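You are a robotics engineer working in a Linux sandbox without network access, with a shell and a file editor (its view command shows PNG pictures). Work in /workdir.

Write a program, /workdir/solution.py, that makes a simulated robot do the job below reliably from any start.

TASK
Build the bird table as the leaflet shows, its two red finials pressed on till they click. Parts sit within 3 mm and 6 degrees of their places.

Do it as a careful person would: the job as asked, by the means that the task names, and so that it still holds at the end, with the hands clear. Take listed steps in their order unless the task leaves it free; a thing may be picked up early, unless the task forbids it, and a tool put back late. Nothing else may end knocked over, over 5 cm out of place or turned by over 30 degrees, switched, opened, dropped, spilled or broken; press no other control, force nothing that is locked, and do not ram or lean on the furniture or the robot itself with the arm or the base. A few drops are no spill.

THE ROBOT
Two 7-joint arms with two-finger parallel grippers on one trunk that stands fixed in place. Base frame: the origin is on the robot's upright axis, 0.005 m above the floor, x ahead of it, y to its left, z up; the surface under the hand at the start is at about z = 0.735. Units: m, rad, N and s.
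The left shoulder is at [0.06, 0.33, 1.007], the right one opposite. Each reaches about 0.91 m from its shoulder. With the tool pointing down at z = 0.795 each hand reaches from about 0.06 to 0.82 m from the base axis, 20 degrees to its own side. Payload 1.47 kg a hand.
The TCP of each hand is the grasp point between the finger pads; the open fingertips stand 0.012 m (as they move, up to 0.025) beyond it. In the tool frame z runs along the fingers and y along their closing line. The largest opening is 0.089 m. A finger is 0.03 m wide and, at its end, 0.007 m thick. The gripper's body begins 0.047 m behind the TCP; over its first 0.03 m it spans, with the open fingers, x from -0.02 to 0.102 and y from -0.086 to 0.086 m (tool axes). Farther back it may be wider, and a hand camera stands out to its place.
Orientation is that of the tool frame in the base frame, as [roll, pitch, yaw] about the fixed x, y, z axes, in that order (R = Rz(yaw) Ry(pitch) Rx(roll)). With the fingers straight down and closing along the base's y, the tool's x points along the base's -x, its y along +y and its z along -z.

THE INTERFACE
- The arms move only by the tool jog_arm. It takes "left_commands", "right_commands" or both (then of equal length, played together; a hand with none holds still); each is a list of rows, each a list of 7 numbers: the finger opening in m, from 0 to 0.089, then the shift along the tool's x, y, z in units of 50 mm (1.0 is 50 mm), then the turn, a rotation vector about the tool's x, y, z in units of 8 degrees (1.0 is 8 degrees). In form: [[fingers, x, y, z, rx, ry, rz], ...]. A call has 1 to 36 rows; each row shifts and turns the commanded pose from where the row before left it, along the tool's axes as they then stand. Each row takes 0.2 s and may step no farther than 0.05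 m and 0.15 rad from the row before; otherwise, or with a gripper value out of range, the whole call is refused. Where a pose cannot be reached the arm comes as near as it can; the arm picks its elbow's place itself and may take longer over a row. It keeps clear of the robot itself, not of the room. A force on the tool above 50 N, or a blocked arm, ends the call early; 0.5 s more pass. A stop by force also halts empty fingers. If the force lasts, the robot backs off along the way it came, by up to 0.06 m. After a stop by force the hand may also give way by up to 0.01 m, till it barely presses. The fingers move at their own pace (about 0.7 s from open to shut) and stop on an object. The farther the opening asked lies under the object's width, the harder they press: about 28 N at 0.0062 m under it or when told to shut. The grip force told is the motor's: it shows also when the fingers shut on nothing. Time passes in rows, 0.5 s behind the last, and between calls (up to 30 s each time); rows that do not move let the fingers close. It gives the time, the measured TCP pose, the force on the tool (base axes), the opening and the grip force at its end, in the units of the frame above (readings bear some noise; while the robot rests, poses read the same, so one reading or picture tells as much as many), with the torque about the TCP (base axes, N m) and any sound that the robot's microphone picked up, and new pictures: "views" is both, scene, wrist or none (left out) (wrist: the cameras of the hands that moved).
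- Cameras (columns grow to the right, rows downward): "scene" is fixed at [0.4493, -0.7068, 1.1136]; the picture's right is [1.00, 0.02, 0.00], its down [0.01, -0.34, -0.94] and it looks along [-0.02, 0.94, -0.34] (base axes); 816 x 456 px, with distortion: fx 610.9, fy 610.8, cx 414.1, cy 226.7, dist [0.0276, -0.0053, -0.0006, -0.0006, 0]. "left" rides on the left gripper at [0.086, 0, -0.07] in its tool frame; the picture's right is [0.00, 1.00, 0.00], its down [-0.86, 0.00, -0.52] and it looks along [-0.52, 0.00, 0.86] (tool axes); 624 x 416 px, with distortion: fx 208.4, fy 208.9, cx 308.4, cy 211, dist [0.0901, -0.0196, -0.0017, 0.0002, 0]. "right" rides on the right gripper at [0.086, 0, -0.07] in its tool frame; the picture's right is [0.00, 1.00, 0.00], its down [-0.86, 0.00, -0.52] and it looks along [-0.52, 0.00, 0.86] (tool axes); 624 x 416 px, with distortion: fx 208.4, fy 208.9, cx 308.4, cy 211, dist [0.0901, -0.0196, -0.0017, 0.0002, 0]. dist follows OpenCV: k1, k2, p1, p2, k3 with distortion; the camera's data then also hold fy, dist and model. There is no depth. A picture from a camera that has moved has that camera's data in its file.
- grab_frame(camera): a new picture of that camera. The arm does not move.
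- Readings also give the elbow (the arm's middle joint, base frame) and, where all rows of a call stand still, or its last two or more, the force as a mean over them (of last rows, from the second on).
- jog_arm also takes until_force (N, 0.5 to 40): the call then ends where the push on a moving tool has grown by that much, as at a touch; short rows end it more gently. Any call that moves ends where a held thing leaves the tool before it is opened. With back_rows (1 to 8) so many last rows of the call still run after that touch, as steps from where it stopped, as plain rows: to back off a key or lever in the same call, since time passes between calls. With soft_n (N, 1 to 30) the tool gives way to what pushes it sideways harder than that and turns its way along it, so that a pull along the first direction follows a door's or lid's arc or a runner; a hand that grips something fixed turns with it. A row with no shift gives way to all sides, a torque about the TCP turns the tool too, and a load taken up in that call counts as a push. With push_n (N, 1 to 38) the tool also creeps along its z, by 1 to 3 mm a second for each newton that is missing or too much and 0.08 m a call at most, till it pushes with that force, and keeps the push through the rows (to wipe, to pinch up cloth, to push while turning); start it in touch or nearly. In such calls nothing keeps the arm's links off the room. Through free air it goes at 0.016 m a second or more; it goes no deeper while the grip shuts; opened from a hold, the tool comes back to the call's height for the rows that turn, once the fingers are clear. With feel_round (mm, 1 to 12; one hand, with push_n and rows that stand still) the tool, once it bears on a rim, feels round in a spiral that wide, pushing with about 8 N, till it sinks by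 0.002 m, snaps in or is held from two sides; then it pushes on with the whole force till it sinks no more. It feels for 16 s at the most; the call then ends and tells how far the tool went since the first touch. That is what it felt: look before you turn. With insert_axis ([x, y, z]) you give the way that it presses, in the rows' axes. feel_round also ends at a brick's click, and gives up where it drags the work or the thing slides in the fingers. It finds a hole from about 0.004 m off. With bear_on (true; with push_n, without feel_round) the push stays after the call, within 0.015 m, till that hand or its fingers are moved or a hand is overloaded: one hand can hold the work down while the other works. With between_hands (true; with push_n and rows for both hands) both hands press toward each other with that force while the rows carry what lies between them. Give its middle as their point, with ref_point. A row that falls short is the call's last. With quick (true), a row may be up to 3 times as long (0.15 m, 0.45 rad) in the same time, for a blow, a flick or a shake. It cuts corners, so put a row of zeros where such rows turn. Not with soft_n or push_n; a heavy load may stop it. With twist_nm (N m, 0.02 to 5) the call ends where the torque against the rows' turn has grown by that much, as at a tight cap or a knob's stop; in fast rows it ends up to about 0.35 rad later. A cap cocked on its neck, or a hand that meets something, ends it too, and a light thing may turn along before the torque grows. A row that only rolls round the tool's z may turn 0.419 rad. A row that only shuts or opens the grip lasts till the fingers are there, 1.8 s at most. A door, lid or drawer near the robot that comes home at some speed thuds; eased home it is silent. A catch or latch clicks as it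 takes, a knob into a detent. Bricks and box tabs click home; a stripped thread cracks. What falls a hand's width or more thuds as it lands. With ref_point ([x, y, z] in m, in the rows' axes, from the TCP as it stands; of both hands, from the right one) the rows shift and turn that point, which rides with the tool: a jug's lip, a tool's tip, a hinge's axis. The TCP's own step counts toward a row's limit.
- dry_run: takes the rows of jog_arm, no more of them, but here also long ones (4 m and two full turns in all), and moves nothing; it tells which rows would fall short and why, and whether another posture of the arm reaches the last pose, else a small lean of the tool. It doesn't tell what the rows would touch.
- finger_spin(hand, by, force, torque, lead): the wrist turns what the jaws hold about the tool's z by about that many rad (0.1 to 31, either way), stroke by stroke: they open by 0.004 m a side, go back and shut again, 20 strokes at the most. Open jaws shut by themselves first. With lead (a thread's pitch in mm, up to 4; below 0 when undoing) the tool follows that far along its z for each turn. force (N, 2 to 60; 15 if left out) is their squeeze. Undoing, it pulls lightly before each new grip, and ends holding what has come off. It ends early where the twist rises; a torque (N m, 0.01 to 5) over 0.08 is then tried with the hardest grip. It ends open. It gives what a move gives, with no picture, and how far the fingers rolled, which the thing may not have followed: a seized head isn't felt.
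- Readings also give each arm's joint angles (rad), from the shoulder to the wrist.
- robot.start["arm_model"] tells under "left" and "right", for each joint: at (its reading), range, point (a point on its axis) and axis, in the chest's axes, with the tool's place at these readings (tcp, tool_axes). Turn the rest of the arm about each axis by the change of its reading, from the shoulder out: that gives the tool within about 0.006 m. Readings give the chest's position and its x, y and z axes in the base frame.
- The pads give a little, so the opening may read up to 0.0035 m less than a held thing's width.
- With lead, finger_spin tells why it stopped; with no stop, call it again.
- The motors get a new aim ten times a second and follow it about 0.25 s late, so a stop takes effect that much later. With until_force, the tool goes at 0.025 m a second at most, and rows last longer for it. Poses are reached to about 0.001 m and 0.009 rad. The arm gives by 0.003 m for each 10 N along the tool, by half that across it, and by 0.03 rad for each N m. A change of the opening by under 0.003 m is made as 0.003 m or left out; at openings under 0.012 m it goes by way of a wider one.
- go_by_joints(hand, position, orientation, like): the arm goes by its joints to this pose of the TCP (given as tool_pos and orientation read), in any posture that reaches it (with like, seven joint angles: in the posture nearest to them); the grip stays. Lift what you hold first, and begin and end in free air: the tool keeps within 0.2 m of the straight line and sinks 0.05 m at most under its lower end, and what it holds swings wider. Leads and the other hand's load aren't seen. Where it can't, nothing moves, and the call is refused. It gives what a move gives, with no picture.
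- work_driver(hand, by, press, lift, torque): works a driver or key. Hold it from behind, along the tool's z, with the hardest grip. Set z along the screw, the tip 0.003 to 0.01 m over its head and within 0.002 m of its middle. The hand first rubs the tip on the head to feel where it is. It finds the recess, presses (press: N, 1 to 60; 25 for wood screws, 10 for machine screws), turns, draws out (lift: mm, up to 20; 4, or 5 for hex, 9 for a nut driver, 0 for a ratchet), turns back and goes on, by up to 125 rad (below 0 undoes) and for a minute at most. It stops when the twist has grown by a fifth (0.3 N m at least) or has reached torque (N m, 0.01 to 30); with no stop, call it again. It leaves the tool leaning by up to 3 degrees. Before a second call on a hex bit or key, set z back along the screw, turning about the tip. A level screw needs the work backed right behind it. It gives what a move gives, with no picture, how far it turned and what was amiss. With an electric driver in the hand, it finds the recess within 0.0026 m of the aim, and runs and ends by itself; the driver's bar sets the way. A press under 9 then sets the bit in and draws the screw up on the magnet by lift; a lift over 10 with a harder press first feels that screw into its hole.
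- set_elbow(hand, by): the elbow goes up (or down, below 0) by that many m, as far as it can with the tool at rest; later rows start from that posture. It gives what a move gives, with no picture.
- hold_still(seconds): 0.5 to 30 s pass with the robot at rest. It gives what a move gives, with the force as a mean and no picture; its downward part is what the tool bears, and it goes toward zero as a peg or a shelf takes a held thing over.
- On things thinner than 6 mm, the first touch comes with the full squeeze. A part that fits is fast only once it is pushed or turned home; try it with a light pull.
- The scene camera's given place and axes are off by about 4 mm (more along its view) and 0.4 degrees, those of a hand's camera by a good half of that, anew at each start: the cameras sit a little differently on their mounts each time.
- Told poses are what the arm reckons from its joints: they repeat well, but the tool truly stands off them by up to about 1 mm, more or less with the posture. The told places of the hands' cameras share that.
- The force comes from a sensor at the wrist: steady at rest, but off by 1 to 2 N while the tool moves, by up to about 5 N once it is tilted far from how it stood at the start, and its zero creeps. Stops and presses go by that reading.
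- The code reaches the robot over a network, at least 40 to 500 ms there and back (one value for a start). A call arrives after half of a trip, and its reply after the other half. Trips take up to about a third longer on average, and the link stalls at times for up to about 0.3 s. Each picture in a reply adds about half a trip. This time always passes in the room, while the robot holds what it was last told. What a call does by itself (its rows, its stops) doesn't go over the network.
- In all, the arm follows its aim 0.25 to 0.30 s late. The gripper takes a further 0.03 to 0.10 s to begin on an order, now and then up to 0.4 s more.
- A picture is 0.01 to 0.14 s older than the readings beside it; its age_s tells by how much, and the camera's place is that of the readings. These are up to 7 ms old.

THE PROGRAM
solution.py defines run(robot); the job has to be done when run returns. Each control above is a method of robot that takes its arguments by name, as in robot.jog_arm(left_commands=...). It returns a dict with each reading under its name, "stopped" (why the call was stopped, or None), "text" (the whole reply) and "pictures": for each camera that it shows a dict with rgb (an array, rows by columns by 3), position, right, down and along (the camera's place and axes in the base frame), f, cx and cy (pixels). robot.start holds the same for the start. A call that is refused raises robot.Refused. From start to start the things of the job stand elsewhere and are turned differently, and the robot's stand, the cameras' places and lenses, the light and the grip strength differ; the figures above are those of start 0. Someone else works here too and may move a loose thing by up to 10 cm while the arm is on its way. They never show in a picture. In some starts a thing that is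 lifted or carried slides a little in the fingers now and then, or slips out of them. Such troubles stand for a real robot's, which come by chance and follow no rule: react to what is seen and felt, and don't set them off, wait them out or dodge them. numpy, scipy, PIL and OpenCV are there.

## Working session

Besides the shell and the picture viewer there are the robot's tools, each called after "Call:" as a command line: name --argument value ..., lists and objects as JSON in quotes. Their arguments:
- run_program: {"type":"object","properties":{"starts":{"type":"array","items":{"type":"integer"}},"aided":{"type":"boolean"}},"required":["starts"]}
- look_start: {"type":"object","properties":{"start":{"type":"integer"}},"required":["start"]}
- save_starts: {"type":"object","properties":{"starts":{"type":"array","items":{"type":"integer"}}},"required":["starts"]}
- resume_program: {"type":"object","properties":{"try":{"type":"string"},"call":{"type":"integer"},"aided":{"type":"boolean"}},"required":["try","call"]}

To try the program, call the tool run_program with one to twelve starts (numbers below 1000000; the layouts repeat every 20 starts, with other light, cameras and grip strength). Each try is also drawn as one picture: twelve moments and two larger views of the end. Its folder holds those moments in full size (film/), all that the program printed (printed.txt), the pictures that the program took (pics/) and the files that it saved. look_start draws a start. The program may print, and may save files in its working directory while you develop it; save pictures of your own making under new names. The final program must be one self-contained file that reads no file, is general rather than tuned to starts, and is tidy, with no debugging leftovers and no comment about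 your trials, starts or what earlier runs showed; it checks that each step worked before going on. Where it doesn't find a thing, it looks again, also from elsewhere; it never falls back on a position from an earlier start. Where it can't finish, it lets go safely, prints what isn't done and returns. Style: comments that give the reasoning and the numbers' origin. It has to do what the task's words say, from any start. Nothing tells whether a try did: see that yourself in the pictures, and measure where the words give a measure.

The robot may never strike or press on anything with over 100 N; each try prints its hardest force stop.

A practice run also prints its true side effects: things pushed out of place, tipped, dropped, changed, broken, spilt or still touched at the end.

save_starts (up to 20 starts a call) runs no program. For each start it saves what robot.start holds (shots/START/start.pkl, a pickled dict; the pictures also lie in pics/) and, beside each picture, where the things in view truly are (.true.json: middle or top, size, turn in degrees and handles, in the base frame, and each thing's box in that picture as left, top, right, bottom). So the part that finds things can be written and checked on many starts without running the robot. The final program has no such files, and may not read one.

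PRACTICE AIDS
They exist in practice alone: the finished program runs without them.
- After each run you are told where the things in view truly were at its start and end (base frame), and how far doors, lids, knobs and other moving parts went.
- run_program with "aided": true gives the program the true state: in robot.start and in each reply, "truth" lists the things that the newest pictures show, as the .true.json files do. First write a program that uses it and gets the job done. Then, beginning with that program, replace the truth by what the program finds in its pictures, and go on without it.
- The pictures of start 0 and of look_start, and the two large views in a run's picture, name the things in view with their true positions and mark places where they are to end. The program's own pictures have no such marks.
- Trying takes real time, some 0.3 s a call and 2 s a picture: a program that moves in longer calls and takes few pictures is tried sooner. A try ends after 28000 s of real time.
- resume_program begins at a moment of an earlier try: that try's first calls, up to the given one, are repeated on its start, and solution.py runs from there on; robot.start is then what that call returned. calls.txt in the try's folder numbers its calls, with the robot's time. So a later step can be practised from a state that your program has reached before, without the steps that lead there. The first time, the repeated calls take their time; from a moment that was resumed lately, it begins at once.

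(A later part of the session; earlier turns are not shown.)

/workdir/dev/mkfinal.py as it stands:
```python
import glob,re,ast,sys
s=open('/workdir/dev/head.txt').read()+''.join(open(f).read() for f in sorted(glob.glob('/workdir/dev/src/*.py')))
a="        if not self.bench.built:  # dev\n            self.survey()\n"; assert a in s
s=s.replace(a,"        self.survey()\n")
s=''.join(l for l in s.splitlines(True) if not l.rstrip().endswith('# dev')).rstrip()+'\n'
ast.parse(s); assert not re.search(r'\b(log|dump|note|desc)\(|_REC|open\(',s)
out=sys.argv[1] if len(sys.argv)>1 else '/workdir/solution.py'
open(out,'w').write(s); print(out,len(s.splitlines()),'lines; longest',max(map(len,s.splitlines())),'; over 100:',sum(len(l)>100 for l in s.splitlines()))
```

```bash
cd /workdir/dev; python mkfinal.py /workdir/tmp/final.py; cat src/10_geometry.py src/20_shape.py src/25_kit.py
```

```text
/workdir/tmp/final.py 2402 lines; longest 104 ; over 100: 12
import collections
import copy
import functools
import itertools

import cv2
import numpy as np
from scipy.spatial import ConvexHull
from scipy.spatial.transform import Rotation

MM = 1e-3
DEG = np.pi / 180
X, Y, Z = np.eye(3)


# ----------------------------------------------------------------------------
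# Poses (4 x 4 matrices)
# ----------------------------------------------------------------------------

def pose(rotation=np.eye(3), position=(0, 0, 0)):
    T = np.eye(4)
    T[:3, :3], T[:3, 3] = rotation, position
    return T


def shift(vector):
    return pose(position=vector)


def turn(vector):
    return pose(cv2.Rodrigues(np.array(vector, float))[0])


def turn_onto(a, b):
    """The shortest turn that takes the direction a to b."""
    axis = np.cross(a, b) + 1e-9 * np.cross(a, (0.1, 1, 0))  # opposites need some axis too
    return turn(axis / np.linalg.norm(axis) * np.arccos(np.clip(a @ b, -1, 1)))


def turn_about(point, vector):
    return shift(point) @ turn(vector) @ shift(np.negative(point))


def inverse(T):
    return pose(T[:3, :3].T, -T[:3, :3].T @ T[:3, 3])


def moved(T, points):
    return points @ T[:3, :3].T + T[:3, 3]


def nudged(T, step):
    """T after a step (shift, rotation vector) along its own axes."""
    return T @ shift(step[:3]) @ turn(step[3:])


def step_between(A, B):
    """The step along A's axes that leads to B."""
    D = inverse(A) @ B
    return np.r_[D[:3, 3], Rotation.from_matrix(D[:3, :3]).as_rotvec()]


def stations(A, B, count):
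    """The poses that cut the straight way from A to B into count steps."""
    way = step_between(A, B)
    return [nudged(A, way * i / count) for i in range(count + 1)]


def norm(vectors):
    return np.linalg.norm(vectors, axis=-1)


def unit(vectors):
    return vectors / (norm(vectors)[..., None] + 1e-12)


def spread(shift_mm, turn_deg):
    """Six standard deviations of a pose; either argument is one value or three."""
    return np.r_[np.ones(3) * shift_mm * MM, np.ones(3) * turn_deg * DEG]


def pointing_down(position, yaw, pitch=0.0):
    """A tool pose with the fingers down, whose camera looks out along yaw.

    A positive pitch swings the fingers back, so the camera looks more steeply down.
    """
    return shift(position) @ turn(Z * yaw) @ turn(Y * (np.pi + pitch))


# ----------------------------------------------------------------------------
# Shapes
# ----------------------------------------------------------------------------

CREASE, OUTLINE, MOUTH = range(3)  # kinds of edge; a mouth is the rim of a hole or groove
SIDES = 10                         # round solids count as prisms of this many sides


class Shape:
    """A rigid thing, described in mm and kept in m.

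    edges   points on sharp edges, for the cameras to find
    limbs   points on the axes of round pieces, whose outline depends on the viewpoint
    solids  convex pieces (as planes), which hide things and take up room
    skin    points on the surface, for keeping clear of it
    """

    def __init__(self, name, colour, flips=(), is_round=False):
        self.name, self.colour = name, colour
        self.flips = flips              # axes about which half a turn leaves it the same
        self.is_round = is_round        # any turn about z leaves it the same
        self.axis = Z if is_round else X
        self.edges = np.zeros((0, 13))  # point, tangent, both faces' normals, is a mouth
        self.limbs = np.zeros((0, 8))   # point, axis, radius, slope of the radius
        self.knobs = []                 # centres and radii of balls
        self.solids = np.zeros((0, SIDES + 2, 4))
        self.bounds = np.zeros((0, 4))  # a sphere round each solid
        self.skin = np.zeros((0, 3))
        self.corners = np.zeros((0, 3))
        self.bulk = np.zeros((0, 3))    # points well inside the solids

    def _edge(self, points, tangents, first, second, mouth):
        columns = np.broadcast_arrays(points * MM, tangents, first, second)
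        rows = np.c_[np.hstack(columns), np.full(len(points), mouth)]
        self.edges = np.vstack([self.edges, rows])

    def _line(self, a, b, first, second, mouth=False):
        # The count grows with the root of the length, so short ends have their say too.
        count = int(1.3 * np.sqrt(norm(b - a)) - 0.5)
        along = (np.arange(count)[:, None] + 0.8) / (count + 0.6)
        self._edge(a + along * (b - a), unit(b - a), first, second, mouth)

    def _solid(self, corners):
        corners = corners * MM
        planes = ConvexHull(corners).equations
        alike = planes[:, :3] @ planes[:, :3].T > 0.9999
        planes = planes[np.unique(alike.argmax(1))]
        self.solids = np.vstack([self.solids, np.resize(planes, (1, SIDES + 2, 4))])
        self.corners = np.vstack([self.corners, corners])
        middle = corners.mean(0)
        self.bounds = np.vstack([self.bounds, np.r_[middle, norm(corners - middle).max()]])
        inner = np.linspace(middle, corners[::len(corners) // 8 | 1], 4, False)
        self.bulk = np.vstack([self.bulk, inner.reshape(-1, 3)])

    @staticmethod
    def _between(a, b, pitch=4.0):
        return np.linspace(a, b, int(np.max(norm(b - a)) / pitch) + 2)

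    @staticmethod
    def _spokes(frame, count):
        angles = np.arange(count)[:, None] * 2 * np.pi / count
        return np.cos(angles) * frame[:3, 0] + np.sin(angles) * frame[:3, 1]

    def prism(self, outline, depth, frame=pose(), pieces=None):
        """An anticlockwise outline in the frame's xy, drawn out evenly along its z.

        pieces lists the corners of its convex parts, where it has several.
        """
        flat = moved(frame, np.c_[outline, np.zeros(len(outline))])
        axis = frame[:3, 2]
        half = axis * depth / 2
        ahead = np.roll(flat, -1, 0)
        walls = unit(np.cross(ahead - flat, axis))
        for i, (a, b) in enumerate(zip(flat, ahead)):
            self._line(a + half, b + half, axis, walls[i])
            self._line(a - half, b - half, -axis, walls[i])
            self._line(a - half, a + half, walls[i - 1], walls[i])
            wall = self._between(self._between(a, b) - half, self._between(a, b) + half, 6.0)
            self.skin = np.vstack([self.skin, wall.reshape(-1, 3) * MM])
        for piece in pieces or [range(len(flat))]:
            self._solid(np.vstack([flat[list(piece)] + half, flat[list(piece)] - half]))
        return self

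    def block(self, length, width, height, at=(0, 0, 0)):
        """A box whose underside's middle is at `at`."""
        outline = np.array([(-1, -1), (1, -1), (1, 1), (-1, 1)]) * (length / 2, width / 2)
        return self.prism(outline, height, shift(at + Z * height / 2))

    def turned(self, profile, rims, frame=pose()):
        """A round piece from (radius, height) pairs going up; rims are its sharp corners."""
        profile = np.array(profile, float)
        origin, axis = frame[:3, 3], frame[:3, 2]
        runs = unit(np.diff(profile, axis=0))
        normals = np.vstack([(0, -1), runs[:, ::-1] * (1, -1), (0, 1)])
        for i in rims:
            radius, height = profile[i]
            spokes = self._spokes(frame, 2 * int(2.6 * np.sqrt(radius) + 0.5))
            below, above = (spokes * n[0] + axis * n[1] for n in normals[i:i + 2])
            self._edge(origin + axis * height + spokes * radius, np.cross(axis, spokes),
                       above, below, False)
        for (r0, h0), (r1, h1) in zip(profile, profile[1:]):
            spokes = self._spokes(frame, 4 * int(r0 / 2 + 2))
            wall = self._between(spokes * r0 + axis * h0, spokes * r1 + axis * h1)
            self.skin = np.vstack([self.skin, (origin + wall.reshape(-1, 3)) * MM])
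            count = int((h1 - h0) / 3 + 0.3)
            for t in (np.arange(count) + 0.5) / max(count, 1):
                point, radius = origin + axis * (h0 + t * (h1 - h0)), r0 + t * (r1 - r0)
                limb = np.r_[point * MM, axis, radius * MM, (r1 - r0) / (h1 - h0)]
                self.limbs = np.vstack([self.limbs, limb])
            if count:
                spokes = self._spokes(frame, SIDES)
                self._solid(origin + np.vstack([spokes * r0 + axis * h0, spokes * r1 + axis * h1]))
        return self

    def knob(self, at, radius):
        """A ball. Its outline is always a circle, so its cones need no limbs."""
        angles, limbs = np.array([35, 72, 108, 140, 170]) * DEG, self.limbs
        self.turned(radius * np.c_[np.sin(angles), -np.cos(angles)], [], shift(at))
        self.limbs = limbs
        self.knobs.append((np.multiply(at, MM), radius * MM))
        return self

    def hole(self, at, diameter, facing=Z, dark=True):
        spokes = self._spokes(pose(), 2 * int(2.6 * np.sqrt(diameter / 2) + 0.5))
        self._edge(at + spokes * diameter / 2, np.cross(Z, spokes), facing, -spokes, dark)
        return self

    def groove(self, at, length, width):
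        ends = at + np.array([(-1, -1, 0), (1, -1, 0), (1, 1, 0), (-1, 1, 0)]) * (length, width, 0) / 2
        for a, b in zip(ends, np.roll(ends, -1, 0)):
            self._line(a, b, Z, unit(np.cross(Z, b - a)), True)
        return self

    def centre(self):
        return (self.skin.min(0) + self.skin.max(0)) / 2

    def radius(self):
        return norm(self.skin - self.centre).max()

    def twins(self):
        """The moves that bring the shape back onto itself."""
        if self.is_round:
            return [turn(Z * angle * DEG) for angle in range(0, 360, 15)]
        return [pose()] + [turn_about(self.centre, axis * np.pi) for axis in self.flips]

    def rests(self):
        """The ways it can lie on a flat top, as turns: upright first, then the lowest ones."""
        planes = ConvexHull(self.skin).equations
        depths = planes[:, :3] @ self.centre + planes[:, 3]
        feet = self.centre - depths[:, None] * planes[:, :3]
        stable = (feet @ planes[:, :3].T + planes[:, 3]).max(1) < 0.01 * MM
        rests = [pose()]
        for up in -planes[stable, :3][np.argsort(-depths[stable])]:
            if not any(self.same_way_up(up, rest[2, :3]) for rest in rests):
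                rests.append(turn_onto(up, Z))
        return rests

    def same_way_up(self, one, other):
        if self.is_round:
            return abs(one[2] - other[2]) < 0.15
        return any(one @ twin[:3, :3] @ other > 0.98 for twin in self.twins)

    def apart(self, A, B):
        """How far the shape's ends move from pose A to the nearest pose that looks like B."""
        ends = self.centre + self.radius * np.array([Z, -Z] if self.is_round else [X, -X, Z / 4])
        twins = self.twins[:1] if self.is_round else self.twins
        return min(norm(moved(A, ends) - moved(B @ twin, ends)).max() for twin in twins)

    def yaw_period(self, up):
        if self.is_round and abs(up[2]) > 0.9:
            return 0.0
        return np.pi if any(abs(axis @ up) > 0.9 for axis in self.flips) else 2 * np.pi

    def seen_from_above(self, up, count=72):
        """Points, directions and radii (0 for sharp ones) of edges that any high view shows."""
        points, tangents, first, second = (self.edges[:, i:i + 3] for i in (0, 3, 6, 9))
        shown = (first @ up > 0.3) | ((second @ up > 0.3) & (self.edges[:, 12] == 0))
        shown &= ~self.hides(up * 10, points, -0.25 * MM)
        rows = np.vstack([np.c_[points, tangents, np.zeros(len(points))][shown],
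                          self.limbs[:, :7], self.limbs[:, :7] * (1, 1, 1, 1, 1, 1, -1)])
        for centre, radius in self.knobs:
            ways = self._spokes(turn_onto(Z, up), 16)
            rows = np.vstack([rows, np.c_[np.tile(centre, (16, 1)), ways, np.full(16, radius)]])
        weights = np.cumsum(np.where(np.abs(rows[:, 3:6] @ self.axis) < 0.9, 2, 1))  # ends tell more
        rows = rows[np.searchsorted(weights, np.linspace(1, weights[-1], min(count, weights[-1])))]
        return rows[:, :3], rows[:, 3:6], rows[:, 6]

    def contour(self, eye):
        """Edges that face the eye: points, tangents, directions off the material, kinds."""
        points, tangents, first, second = (self.edges[:, i:i + 3] for i in (0, 3, 6, 9))
        mouth = self.edges[:, 12] > 0
        sight = unit(eye - points)
        a, b = (sight * first).sum(1), (sight * second).sum(1)
        shown = np.where(mouth, a > 0.2, (a > 0) | (b > 0))
        kinds = np.where(mouth, MOUTH, np.where((a > 0) & (b > 0), CREASE, OUTLINE))
        outward = np.where(mouth[:, None], second, first + second)
        found = [(points[shown], tangents[shown], outward[shown], kinds[shown])]

        # A cone's outline runs where its surface normal is square to the line of sight.
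        centre, axis, radius, slope = np.split(self.limbs, [3, 6, 7], 1)
        along = ((eye - centre) * axis).sum(1, keepdims=True)
        across = eye - centre - along * axis
        cosine = (radius + slope * along) / (norm(across)[:, None] + 1e-9)
        shown = np.abs(cosine[:, 0]) < 0.9
        sine = np.sqrt(1 - np.minimum(cosine ** 2, 1))
        near = unit(across)
        side = np.cross(axis, near)
        for spoke in (cosine * near + sine * side, cosine * near - sine * side):
            found.append(((centre + radius * spoke)[shown], unit(axis + slope * spoke)[shown],
                          spoke[shown], np.full(shown.sum(), OUTLINE)))
        for centre, radius in self.knobs:
            sight = unit(eye - centre)
            spokes = self._spokes(turn_onto(Z, sight), 24)
            found.append((centre + radius * spokes, np.cross(sight, spokes), spokes,
                          np.full(len(spokes), OUTLINE)))
        return [np.concatenate(column) for column in zip(*found)]

    def hides(self, eye, points, margin):
        """Which points lie behind the solids, grown by margin (all in the shape's frame)."""
        rays = points - eye
        to_bound = self.bounds[:, :3] - eye
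        miss = norm(to_bound) ** 2 - np.maximum(unit(rays) @ to_bound.T, 0) ** 2
        ray, solid = np.nonzero(miss < (self.bounds[:, 3] + abs(margin)) ** 2)
        room = (margin - self.solids[..., 3] - self.solids[..., :3] @ eye)[solid]
        speed = np.einsum("nkj,nj->nk", self.solids[solid, :, :3], rays[ray]) + 1e-12
        enter = np.where(speed < 0, room / speed, 0).max(1)
        leave = np.where(speed > 0, room / speed, 1).min(1)
        hit = (enter > 0) & (enter < np.minimum(leave, 1))  # a camera looks out of its own case
        return np.bincount(ray[hit], minlength=len(points)) > 0


class Body:
    """A thing at a place. A held one has its hand, and T is then given in the tool's frame."""

    def __init__(self, shape, T, hand=None):
        self.shape, self.T, self.hand = shape, T, hand
        self.belief = 1.0  # a loose part has the credit with which it was found

    @property
    def centre(self):
        return moved(self.T, self.shape.centre)

    @property
    def corners(self):
        return moved(self.T, self.shape.corners)

    @property
    def bottom(self):
        return self.corners[:, 2].min()

    def distance(self, points, solids=slice(None)):
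        """How far each point lies outside the solids, at least (below 0: inside)."""
        planes = self.shape.solids[solids].reshape(-1, 4) @ inverse(self.T)
        heights = planes[:, :3] @ points.T + planes[:, 3:]
        return heights.reshape(-1, SIDES + 2, len(points)).max(1).min(0)

    def gap_to(self, other, enough):
        """The room between two bodies, or enough if there is more."""
        if norm(self.centre - other.centre) > self.shape.radius + other.shape.radius + enough:
            return enough
        mine, theirs = self.shape.bounds, other.shape.bounds
        spans = norm(moved(self.T, mine[:, None, :3]) - moved(other.T, theirs[:, :3]))
        close = spans < mine[:, 3:] + theirs[:, 3] + enough
        if not close.any():
            return enough
        return min(enough, other.distance(self.corners, close.any(0)).min(),
                   self.distance(moved(other.T, other.shape.skin), close.any(1)).min())

    def overlaps(self, other):
        """Whether much of one body lies inside the other; a tenon in its hole does not count."""
        return norm(self.centre - other.centre) < self.shape.radius + other.shape.radius and any(
            np.mean(a.distance(moved(b.T, b.shape.bulk)) < 0) > 0.27
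            for a, b in ((self, other), (other, self)))

    def seen_at(self, view):
        return view.tools[self.hand] @ self.T if self.hand else self.T


# ----------------------------------------------------------------------------
# The kit. Sizes are in mm, measured on the parts in close pictures.
# A part's origin is the middle of the face it stands on when built, x along its length.
# ----------------------------------------------------------------------------

UPRIGHT = turn(X * 90 * DEG)   # for outlines drawn in x and z
HALF_TURN = turn(Z * 180 * DEG)
ROOF_PITCH = 28 * DEG
TRAY_HEIGHT = 11.1 * MM
RAIL_HEIGHT = 6 * MM           # of the strips on the trays
CATCH = 3 * MM                 # a finial stands so high on its catch till it is pressed


def add_dowel(shape, height, frame):
    shape.turned([(3.45, 0), (3.45, height - 1.2), (2.5, height)], [2], frame)


def floor_shape():
    shape = Shape("floor", "wood").block(200, 150, 18)
    for side in (-1, 1):
        shape.hole((80 * side, 55, 18), 10).hole((80 * side, -55, 18), 10)
        shape.groove((0, 64 * side, 18), 124.4, 8.3).groove((89 * side, 0, 18), 8.3, 74.4)
    return shape.hole((-30, 0, 18), 49.7).hole((38, 0, 18), 7.8)


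def gable_shape():
    outline = [(-70, 0), (70, 0), (70, 9.7), (7.3, 43), (7.3, 27.7),
               (-7.3, 27.7), (-7.3, 43), (-70, 9.7)]
    shape = Shape("gable", "wood", [Z])
    shape.prism(outline, 18, UPRIGHT, [(0, 1, 2, 4, 5, 7), (2, 3, 4), (5, 6, 7)])
    for side in (-1, 1):
        add_dowel(shape, 15, shift((49.6 * side, 0, 20.6)) @ turn(Y * side * ROOF_PITCH))
        shape.hole((55 * side, 0, 0), 10.6, -Z)
    return shape


def ridge_shape():
    right = [(70.5, 0), (70.5, 6.1), (89.5, 6.1), (89.5, 0), (104, 0), (104, 30)]
    outline = right + [(-x, z) for x, z in right[::-1]]
    shape = Shape("ridge beam", "wood", [Z])
    shape.prism(outline, 14, UPRIGHT, [(0, 1, 10, 11), (2, 3, 4, 5), (6, 7, 8, 9), (2, 5, 6, 9)])
    for side in (-1, 1):
        add_dowel(shape, 23, shift((60 * side, 0, 30)))
    return shape


def drilled_board(name, colour, size, hole_x, diameter, flips=(X, Y, Z)):
    shape = Shape(name, colour, flips).block(*size)
    for x in (-hole_x, hole_x):
        shape.hole((x, 0, size[2]), diameter).hole((x, 0, 0), diameter, -Z)
    return shape


def panel_shape():
    shape = drilled_board("roof panel", "green", (216, 92, 8), 80, 8.1, flips=())
    for x in (-56, 0, 56):
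        shape.block(13.6, 73.4, 11.8, (x, -9, 8))  # the battens run out at the eaves, -y
    # A finger could pass through so wide a face without coming near its edges.
    shape.skin = np.vstack([shape.skin, np.mgrid[-102:103:6, -39:40:6, :1].reshape(3, -1).T * MM])
    return shape


def post_shape():
    lower = [(10, 0), (10, 15.5), (7.8, 19.5), (9.7, 23), (7.5, 28), (9.5, 41)]
    upper = [(radius, 90 - height) for radius, height in lower[::-1]]
    profile = [(3.8, -14), (5, -12.5), (5, 0)] + lower + upper + [(5, 90), (5, 114.5), (3.8, 116)]
    return Shape("post", "wood", is_round=True).turned(profile, [0, 1, 3, 14, 17])


def small_parts_tray():
    shape = Shape("tray of small parts", "grey").block(329.6, 299.6, 11.1)
    shape.block(27.5, 27.5, 14, (40, -120, 11.1))  # the peg's stand
    for x, y, gap, length in [(-143, 72, 7.5, 74), (-100, 72, 7.5, 74), (-143, -65, 7.5, 44),
                              (-100, -65, 7.5, 44), (143, 36, 10.5, 104)]:
        for side in (-1, 1):
            shape.block(4, length, 5, (x + side * gap, y, 11.1))  # rails beside thin parts
    return shape


def roof_tray():
    shape = Shape("tray of roof parts", "grey").block(329.6, 299.6, 11.1)
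    shape.block(240, 30, 15, (-15, -126, 11.1))  # the posts' rack
    return shape.block(48, 8, 6, (112, -46, 11.1)).block(48, 8, 6, (112, 114, 11.1))


def leaflet_shape():
    leaning = turn(X * 60 * DEG)
    return Shape("leaflet", "grey").prism([(-210, 0), (210, 0), (210, 305), (-210, 305)], 3, leaning)


FLOOR = floor_shape()
LONG_SLAT = Shape("long slat", "wood", [X, Y, Z]).block(123.6, 7.9, 29.9)
SHORT_SLAT = Shape("short slat", "wood", [X, Y, Z]).block(73.6, 7.9, 29.9)
DISH = Shape("seed dish", "blue", is_round=True).turned(
    [(23, 0), (23.8, 7.5), (26.85, 25.1), (26, 26.1)], [0, 2]).hole((0, 0, 26.1), 49.3, dark=False)
PEG = Shape("apple peg", "wood", is_round=True).turned(
    [(2.6, -13), (3.7, -10), (3.7, 0), (7.95, 0.8), (7.95, 15.7), (5.2, 20.3), (4.9, 45.5),
     (1.9, 58)], [0, 3, 4, 7])
POST = post_shape()
BEAM = drilled_board("wall plate", "wood", (192, 18, 16), 80, 10.4)
GABLE = gable_shape()
RIDGE = ridge_shape()
PANEL = panel_shape()
CAP = drilled_board("ridge cap", "white", (215.6, 36, 12), 60, 8.1)
FINIAL = Shape("finial", "red", is_round=True).turned(
    [(8.8, 0.4), (8.8, 12.9), (5.2, 15)], [0, 1]).knob((0, 0, 23.2), 8.35).hole((0, 0, 0.4), 7, -Z)
BARE_TRAY = Shape("tray", "grey", [Z]).block(329.6, 299.6, 11.1)
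TRAYS = {small_parts_tray(): (PEG, DISH, FINIAL), roof_tray(): (POST,)}  # with their landmarks
LEAFLET = leaflet_shape()
LEAFLET_STAND = Shape("leaflet's stand", "grey").prism(
    [(-2, 0), (165, 0), (165, 264), (151, 264)], 420, turn(Z * 90 * DEG) @ UPRIGHT)


def holds_along(spots, y, z, axis, width):
    """Holds at spots along a bar, and at their mirror images. Off the middle it pivots sooner."""
    return [((x, y, z), axis, width, abs(x) / 30) for x in sorted({*spots, *np.negative(spots)})]


# Where a part may be held: a point that the pads cover, the line along which they close,
# the width there, and a cost. The holds along z are for parts that lie on their side.
HOLDS = {
    LONG_SLAT: holds_along((0, 45), 0, 24, Y, 7.9) + holds_along((0, 45), 2, 15, Z, 29.9),
    SHORT_SLAT: holds_along((0, 25), 0, 24, Y, 7.9) + holds_along((0, 25), 2, 15, Z, 29.9),
    BEAM: holds_along((0, 45, 80), 0, 10.5, Y, 18) + holds_along((0, 45, 80), 3, 8, Z, 16),
    GABLE: (holds_along((0,), 0, 22, Y, 18) + holds_along((40,), 0, 14, Y, 18)
            + holds_along((0,), 4, 21.5, Z, 43) + holds_along((0,), 4, 21.5, -Z, 43)),
    RIDGE: (holds_along((0, 40, 90), 0, 22, Y, 14)
            + holds_along((0, 35), 3, 15, Z, 30) + holds_along((0, 35), 3, 15, -Z, 30)),
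    PANEL: (holds_along((0, 56), 0, 15.3, X, 13.6) + holds_along((0, 56), 0, 15.3, -X, 13.6)
            + [hold for axis in (Z, -Z) for x, y in ((28, 44.5), (28, -44.5), (106.5, 0))
               for hold in holds_along((x,), y, 4, axis, 8)]),
    CAP: holds_along((0, 40, 85), 0, 7.3, Y, 36) + holds_along((0, 45), 12, 6, Z, 12),
    DISH: [((0, 0, 23), Y, 53.6, 0), ((0, 0, 8), Y, 50.5, 9)],  # the second when upside down
    PEG: [((0, 0, 11), Y, 16, 0), ((0, 0, 38), Y, 9.9, 1)],
    POST: [((0, 0, 80), Y, 20, 0), ((0, 0, 104), Y, 10, 2), ((0, 0, 10), Y, 20, 3)],
    FINIAL: [((0, 0, 7.5), Y, 17.8, 0), ((0, 0, 23.2), Y, 16.8, 2),
             ((0, 0, 16), Z, 31.3, 3), ((0, 0, 16), -Z, 31.3, 3)],
}
WITH_TENON = (PEG, POST)  # it is too narrow a foot to stand on

# A place in the bird table: the part's pose in the floor's frame, how far it is let in
# along its own z, and the kind of part that takes it.
Place = collections.namedtuple("Place", "shape T depth mate")


def places(shape, at, depth, mate, turned=pose(), paired=True):
    """A place, with its like half a turn round the floor."""
    first = shift(np.multiply(at, MM)) @ turned
    return [Place(shape, T, depth * MM, mate) for T in [first, HALF_TURN @ first][:1 + paired]]


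CROSSWISE = turn(Z * 90 * DEG)
STEPS = [  # in the leaflet's order
    places(SHORT_SLAT, (89, 0, 10), 8, FLOOR, CROSSWISE),
    places(LONG_SLAT, (0, 64, 10), 8, FLOOR),
    places(PEG, (38, 0, 18), 13, FLOOR, paired=False),
    places(DISH, (-30, 0, 13), 5, FLOOR, paired=False),
    places(POST, (80, 55, 18), 14, FLOOR) + places(POST, (80, -55, 18), 14, FLOOR),
    places(BEAM, (0, 55, 108), 26, POST),
    places(GABLE, (80, 0, 124), 10, POST, CROSSWISE),
    places(RIDGE, (0, 0, 145.8), 21, GABLE, paired=False),
    places(PANEL, (0, -49.6, 144.6), 15, GABLE, turn(X * ROOF_PITCH)),
    places(CAP, (0, 0, 175.8), 23, RIDGE, paired=False),
    places(FINIAL, (60, 0, 187.8), 11, RIDGE),
]
PLACES = [place for step in STEPS for place in step]


# ----------------------------------------------------------------------------
# The gripper
# ----------------------------------------------------------------------------

WIDE_OPEN = 0.089


def fingertip(opening):
    """How far the fingertips stand beyond the TCP: each finger swings on a 55 mm link."""
    return 0.0255 - 0.055 + np.sqrt(0.055 ** 2 - (opening / 2 - 0.009) ** 2)


def housing_shape():
    shape = Shape("gripper", "black")
    shape.prism([(-40, -150), (40, -150), (21, -47), (-21, -47)], 104, UPRIGHT)    # motor case
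    shape.prism([(-56, -115), (-28, -115), (-28, -74), (-56, -74)], 36, UPRIGHT)   # plug
    shape.turned([(125, -310), (125, -195), (50, -194), (50, -150)], [])           # wrist
    return shape.prism([(34, -125), (88, -98), (105, -79), (92, -62), (72, -72), (34, -110)],
                       32, UPRIGHT)                                                # camera


@functools.lru_cache(maxsize=None)
def gripper_shape(opening_mm):
    shape = housing_shape()
    pad, tip = opening_mm / 2, fingertip(opening_mm * MM) / MM
    for frame in (turn(Z * 90 * DEG) @ UPRIGHT, turn(Z * -90 * DEG) @ UPRIGHT):
        for outline, width in [([(0, -41), (7, -41), (7, 0), (0, 0)], 30),         # pad
                               ([(7, -41), (13, -41), (13, -8), (7, -8)], 15),     # its backing
                               ([(0, -60), (30, -78), (44, -72), (19, -36), (0, -36)], 28)]:
            shape.prism(np.add(outline, (pad, tip)), width, frame)
    return shape


HOUSING = housing_shape()
```

```bash
cd /workdir/dev; cat src/30_view.py src/35_fit.py
```

```text
# ----------------------------------------------------------------------------
# Pictures, and fitting shapes to their edges
# ----------------------------------------------------------------------------

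# Brightness and two colour differences; those count more, as grain and shadows leave them alone.
CHANNELS = np.array([[0.33, 0.34, 0.33], [0.6, 0.0, -0.6], [-0.35, 0.7, -0.35]], np.float32)


def sample(image, pixels, interpolation=cv2.INTER_LINEAR):
    """The image's values at an (n, m, 2) array of pixels."""
    runs = np.array_split(pixels.astype(np.float32), pixels.shape[1] // 30000 + 1, 1)
    return np.hstack([cv2.remap(image, run, None, interpolation, borderMode=cv2.BORDER_REPLICATE)
                      for run in runs])  # OpenCV takes under 32767 columns at a time


class View:
    """One picture, with the pose of its camera and of the hands at that moment."""

    def __init__(self, picture, mount, tools, grippers):
        self.rgb = np.asarray(picture["rgb"])
        self.focal = np.array([picture["f"], picture.get("fy", picture["f"])])
        self.middle = np.array([picture["cx"], picture["cy"]])
        self.lens = [float(k) for k in picture.get("dist", np.zeros(5))]
        axes = np.array([picture["right"], picture["down"], picture["along"]]).T
        self.told = pose(Rotation.from_matrix(axes).as_matrix(), picture["position"])
        self.mount = mount          # the camera's error on its mount, shared by its views
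        self.slack = np.zeros(6)    # what the arm's own error adds in this posture
        self.tools, self.grippers = tools, grippers
        image = cv2.GaussianBlur(self.rgb.astype(np.float32) @ CHANNELS.T, (0, 0), 0.6)
        self.dx, self.dy = (np.rint(cv2.Scharr(image, -1, *order) / 2).astype(np.int16)
                            for order in ((1, 0), (0, 1)))  # in 1/16 grey level a pixel
        # Most of a picture is plain surface, so the median gradient tells its grain.
        self.grain = float(np.median(norm(self.dx[::4, ::4]))) + 5

    @property
    def T(self):
        return nudged(self.told, self.mount + self.slack)

    def project(self, points):
        local = moved(inverse(self.T), points)
        depth = np.maximum(local[..., 2], 1e-3)
        x, y = local[..., 0] / depth, local[..., 1] / depth
        k1, k2, p1, p2, k3 = self.lens
        r2 = np.minimum(x * x + y * y, 3.5)  # the lens model folds back beyond the corners
        gain = 1 + r2 * (k1 + r2 * (k2 + r2 * k3)) + np.clip(2 * (p1 * y + p2 * x), -0.1, 0.1)
        return np.stack([x * gain + p2 * r2, y * gain + p1 * r2], -1) * self.focal + self.middle

    def rays(self, pixels):
        flat = cv2.undistortPoints(((pixels - self.middle) / self.focal)[None], np.eye(3),
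                                   np.array(self.lens)).reshape(-1, 2)
        return unit(np.c_[flat, np.ones(len(flat))]) @ self.T[:3, :3].T

    def frames(self, pixels, border=4):
        rows, columns = self.rgb.shape[:2]
        u, v = pixels[..., 0], pixels[..., 1]
        return (u > border) & (v > border) & (u < columns - 1 - border) & (v < rows - 1 - border)

    def hidden(self, points, bodies, margin):
        eye = self.T[:3, 3]
        behind = np.zeros(len(points), bool)
        rays = unit(points - eye)
        for body in bodies if len(points) else []:
            T = body.seen_at(self)
            towards = moved(T, body.shape.centre) - eye
            if towards @ towards - max((rays @ towards).max(), 0) ** 2 < body.shape.radius ** 2:
                back = inverse(T)
                behind |= body.shape.hides(moved(back, eye), moved(back, points), margin)
        return behind

    def range_for(self, shape):
        """Farther off, a slat is under 3 px wide, or a large thing under 100 px across."""
        return self.focal[0] * max(2.6 * MM, shape.radius / 50)

    def shows(self, points, shape):
        shown = self.frames(self.project(points))
        shown &= norm(points - self.told[:3, 3]) < self.range_for(shape)
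        shown[shown] = ~self.hidden(points[shown], self.grippers, 0.8 * MM)
        return shown

    def without(self, bodies, cover=()):
        """A copy with the edges of known bodies rubbed out, so that nothing else borrows them."""
        kept = np.ones(self.rgb.shape[:2], np.uint8)
        for body in bodies:
            trace = Trace(self, body, [*bodies, *cover], 0)
            if len(trace):
                # Along an edge the points lie up to 11 mm apart.
                stroke = trace.normals[:, ::-1] * (1, -1) * norm(trace.gain)[:, None] * 5 * MM
                ends = np.stack([trace.pixels - stroke, trace.pixels + stroke], 1)
                cv2.polylines(kept, np.rint(ends).astype(np.int32), False, 0, 2)
        plain = copy.copy(self)
        plain.dx, plain.dy = self.dx * kept[..., None], self.dy * kept[..., None]
        return plain


class Trace:
    """A body's visible edges in one view, and the picture's edges found across them."""

    def __init__(self, view, body, others, reach):
        self.view, self.body = view, body
        T = body.seen_at(view)
        eye = moved(inverse(T), view.T[:3, 3])
        local, tangents, outward, kinds = body.shape.contour(eye)
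        points = moved(T, local)
        keep = ~body.shape.hides(eye, local, -0.25 * MM)
        self.possible = keep.sum()
        keep[keep] = view.shows(points[keep], body.shape)
        # Sight lines end 4 mm early, so that what a body stands on does not hide its foot.
        ends = points[keep] + 4 * MM * unit(view.told[:3, 3] - points[keep])
        keep[keep] = ~view.hidden(ends, [other for other in others if other is not body], 0.8 * MM)
        points, tangents, outward = points[keep], tangents[keep], outward[keep]
        self.points, self.kinds, self.keep = points, kinds[keep], keep
        if not len(points):
            return
        probes = view.project(points[:, None] + np.vstack([np.zeros(3), np.eye(3) * 1e-4]))
        self.pixels = probes[:, 0]
        flow = (probes[:, 1:] - probes[:, :1]) / 1e-4
        normals = unit(np.einsum("nij,ni->nj", flow, tangents @ T[:3, :3].T))[:, ::-1] * (1, -1)
        gain = np.einsum("nij,nj->ni", flow, normals)
        sign = np.where((gain * (outward @ T[:3, :3].T)).sum(1) < 0, -1, 1)[:, None]
        self.normals = normals * sign  # in the picture, pointing off the material
        self.gain = gain * sign        # pixels along the normal for each m that the point moves
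        self._measure(reach)

    def __len__(self):
        return len(self.points)

    def _measure(self, reach):
        steps = np.arange(-reach - 1, reach + 1.1, 1.0)
        line = self.pixels[:, None] + self.normals[:, None] * steps[:, None]
        nx, ny = self.normals[:, 0, None, None], self.normals[:, 1, None, None]
        aside = self.normals[:, None, ::-1] * (0.7, -0.7)
        dx, dy = (sum(sample(image, line + s * aside, cv2.INTER_CUBIC) for s in (-1, 1)) / 2
                  for image in (self.view.dx, self.view.dy))
        across, along = dx * nx + dy * ny, dy * nx - dx * ny
        size = norm(across)
        before, here, after = size[:, :-2], size[:, 1:-1], size[:, 2:]
        peak = (here > before) & (here >= after)
        peak &= (self.kinds != MOUTH)[:, None] | (across[:, 1:-1, 0] < 0)  # holes are dark
        curve = np.minimum(before - 2 * here + after, -1e-6)
        self.offsets = steps[1:-1] + np.where(peak, 0.5 * (before - after) / curve, 0)
        energy = np.maximum(here ** 2 - 4 * norm(along)[:, 1:-1] ** 2, 0) * peak
        self.quality = energy / (energy + (3 * self.view.grain) ** 2)
        self.strength = np.sqrt(energy)

    def match(self, expected, tolerance):
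        """For each point the likeliest edge near the expected offset: its miss and weight."""
        misses = self.offsets - np.reshape(expected, (-1, 1))
        nearness = np.exp(-0.5 * (misses / tolerance) ** 2)
        best = (self.quality * np.sqrt(self.strength) * nearness).argmax(1)
        rows = np.arange(len(self))
        return misses[rows, best], (self.quality * nearness)[rows, best]

    def leverage(self, frame):
        """Pixels that each point moves for a step of the given frame, which carries it."""
        moment = np.cross(self.points - frame[:3, 3], self.gain)
        return np.hstack([self.gain @ frame[:3, :3], moment @ frame[:3, :3]])


class Freedom:
    """Bodies that may move as one in a fit, by sigma along the axes of frame."""

    def __init__(self, bodies, sigma, frame=None):
        self.bodies, self.sigma = bodies, sigma
        self.frame = shift(bodies[0].centre) if frame is None else frame
        self.step = np.zeros(6)
        self.origins = [inverse(self.frame) @ body.T for body in bodies]

    def apply(self):
        for body, origin in zip(self.bodies, self.origins):
            body.T = nudged(self.frame, self.step) @ origin


def resting(body):
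    """The freedom of a thing at rest. Only long ones tilt, by lying on a rail or an edge."""
    tilt = 0.05 if body.shape.is_round and abs(body.T[2, 2]) > 0.999 else 2
    return Freedom([body], spread(5, (tilt, tilt, 2 + 0.3 / body.shape.radius)))


EDGE_NOISE = 0.6  # px; single points scatter by 0.25, but those along one edge err together


def fit(views, freedoms, scenery, reach=6, calibrate=False):
    """Move bodies until their edges lie on the pictures' edges, from up to reach px away.

    With calibrate, the errors of the cameras' mounts and of the arms' poses are fitted too.
    """
    unknowns = {id(free.step): (free.step, free.sigma) for free in freedoms}
    for view in views if calibrate else []:
        unknowns[id(view.mount)] = (view.mount, spread(3, 0.3))
        unknowns[id(view.slack)] = (view.slack, spread(0.3, 0.05))
    columns = {key: np.arange(6) + 6 * i for i, key in enumerate(unknowns)}
    stiffness = np.concatenate([sigma for _, sigma in unknowns.values()]) ** -2.0
    tolerance = reach * 0.6
    while tolerance > 0.45:
        equations = []
        for view, free in itertools.product(views, freedoms):
            for body in free.bodies:
                trace = Trace(view, body, scenery, max(2, round(tolerance / 0.6)))
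                if not len(trace):
                    continue
                frame = body.seen_at(view) @ inverse(body.T) @ nudged(free.frame, free.step)
                J, keys = trace.leverage(frame), [free.step]
                if calibrate:
                    camera = -trace.leverage(view.T)
                    J = np.hstack([J, camera, camera * (body.hand is None)])
                    keys += [view.mount, view.slack]
                equations.append((trace, J, np.concatenate([columns[id(key)] for key in keys])))
        so_far = np.concatenate([value for value, _ in unknowns.values()])
        change = np.zeros(len(so_far))
        for _ in range(3):
            H, g = np.diag(stiffness), -stiffness * so_far
            for trace, J, index in equations:
                expected = J @ change[index]
                miss, weight = trace.match(expected, max(tolerance, 0.7))
                weighted = J.T * weight / EDGE_NOISE ** 2
                H[np.ix_(index, index)] += weighted @ J
                g[index] += weighted @ (miss + expected)
            change = np.linalg.solve(H, g)
            tolerance *= 0.8
        for key, (value, _) in unknowns.items():
            value += change[columns[key]]
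        for free in freedoms:
            free.apply()


def has_colour(rgb, colour):
    """Generous tests, as the light, the cameras and the paint all vary."""
    r, g, b = np.moveaxis(rgb + 4.0, -1, 0)
    return {"red": r > 1.55 * g,
            "blue": b > 1.12 * r,
            "green": (g > 1.04 * r) & (g > b),
            "white": (r < 1.45 * b) & (g > 100),
            "wood": (r > 1.03 * b) & (r > 0.98 * g),
            "grey": r < 1.4 * b}[colour]


CONVINCING = 0.45  # support: real things get 0.5 to 0.9, chance under 0.4
REFUTED = 0.28     # what is left to a thing that is not quite there; by the strict measure, chance
GONE = 0.14        # less than even a post seen end-on in the shade gets
UNLIKELY = 0.08    # how much better an odd pose must fit to be believed


def support(views, bodies, scenery, strict=False):
    """How well the pictures bear bodies out (0 to 1), and how many whole views of one they hold.

    Any long edge will pass for a part's side, so strict asks as much of its ends and shoulders.
    """
    agreed, asked, shown = np.zeros(2), np.zeros(2), 0.0
    for view, body in itertools.product(views, bodies):
        trace = Trace(view, body, scenery, 2)
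        if len(trace) < 6:
            continue
        weight = trace.match(0, 1.0)[1]
        if not body.hand:  # from so close, a glossy rim shows the colours that it mirrors
            inside = sample(view.rgb, (trace.pixels - 2 * trace.normals)[None])[0]
            weight *= np.where(has_colour(inside, body.shape.colour), 1, 0.3)
        # Two faces that meet in a crease are often lit alike, so a missing crease says little.
        counts = np.where(trace.kinds == CREASE, 0.3, 1)
        crosswise = np.abs(unit(trace.gain) @ body.seen_at(view)[:3, :3] @ body.shape.axis) > 0.35
        agreed += np.bincount(crosswise, weight * counts, 2)
        asked += np.bincount(crosswise, counts, 2)
        shown += len(trace) / trace.possible
    if strict:
        return np.sqrt(np.prod(agreed / (asked + 2))), shown
    return agreed.sum() / (asked.sum() + 2), shown
```

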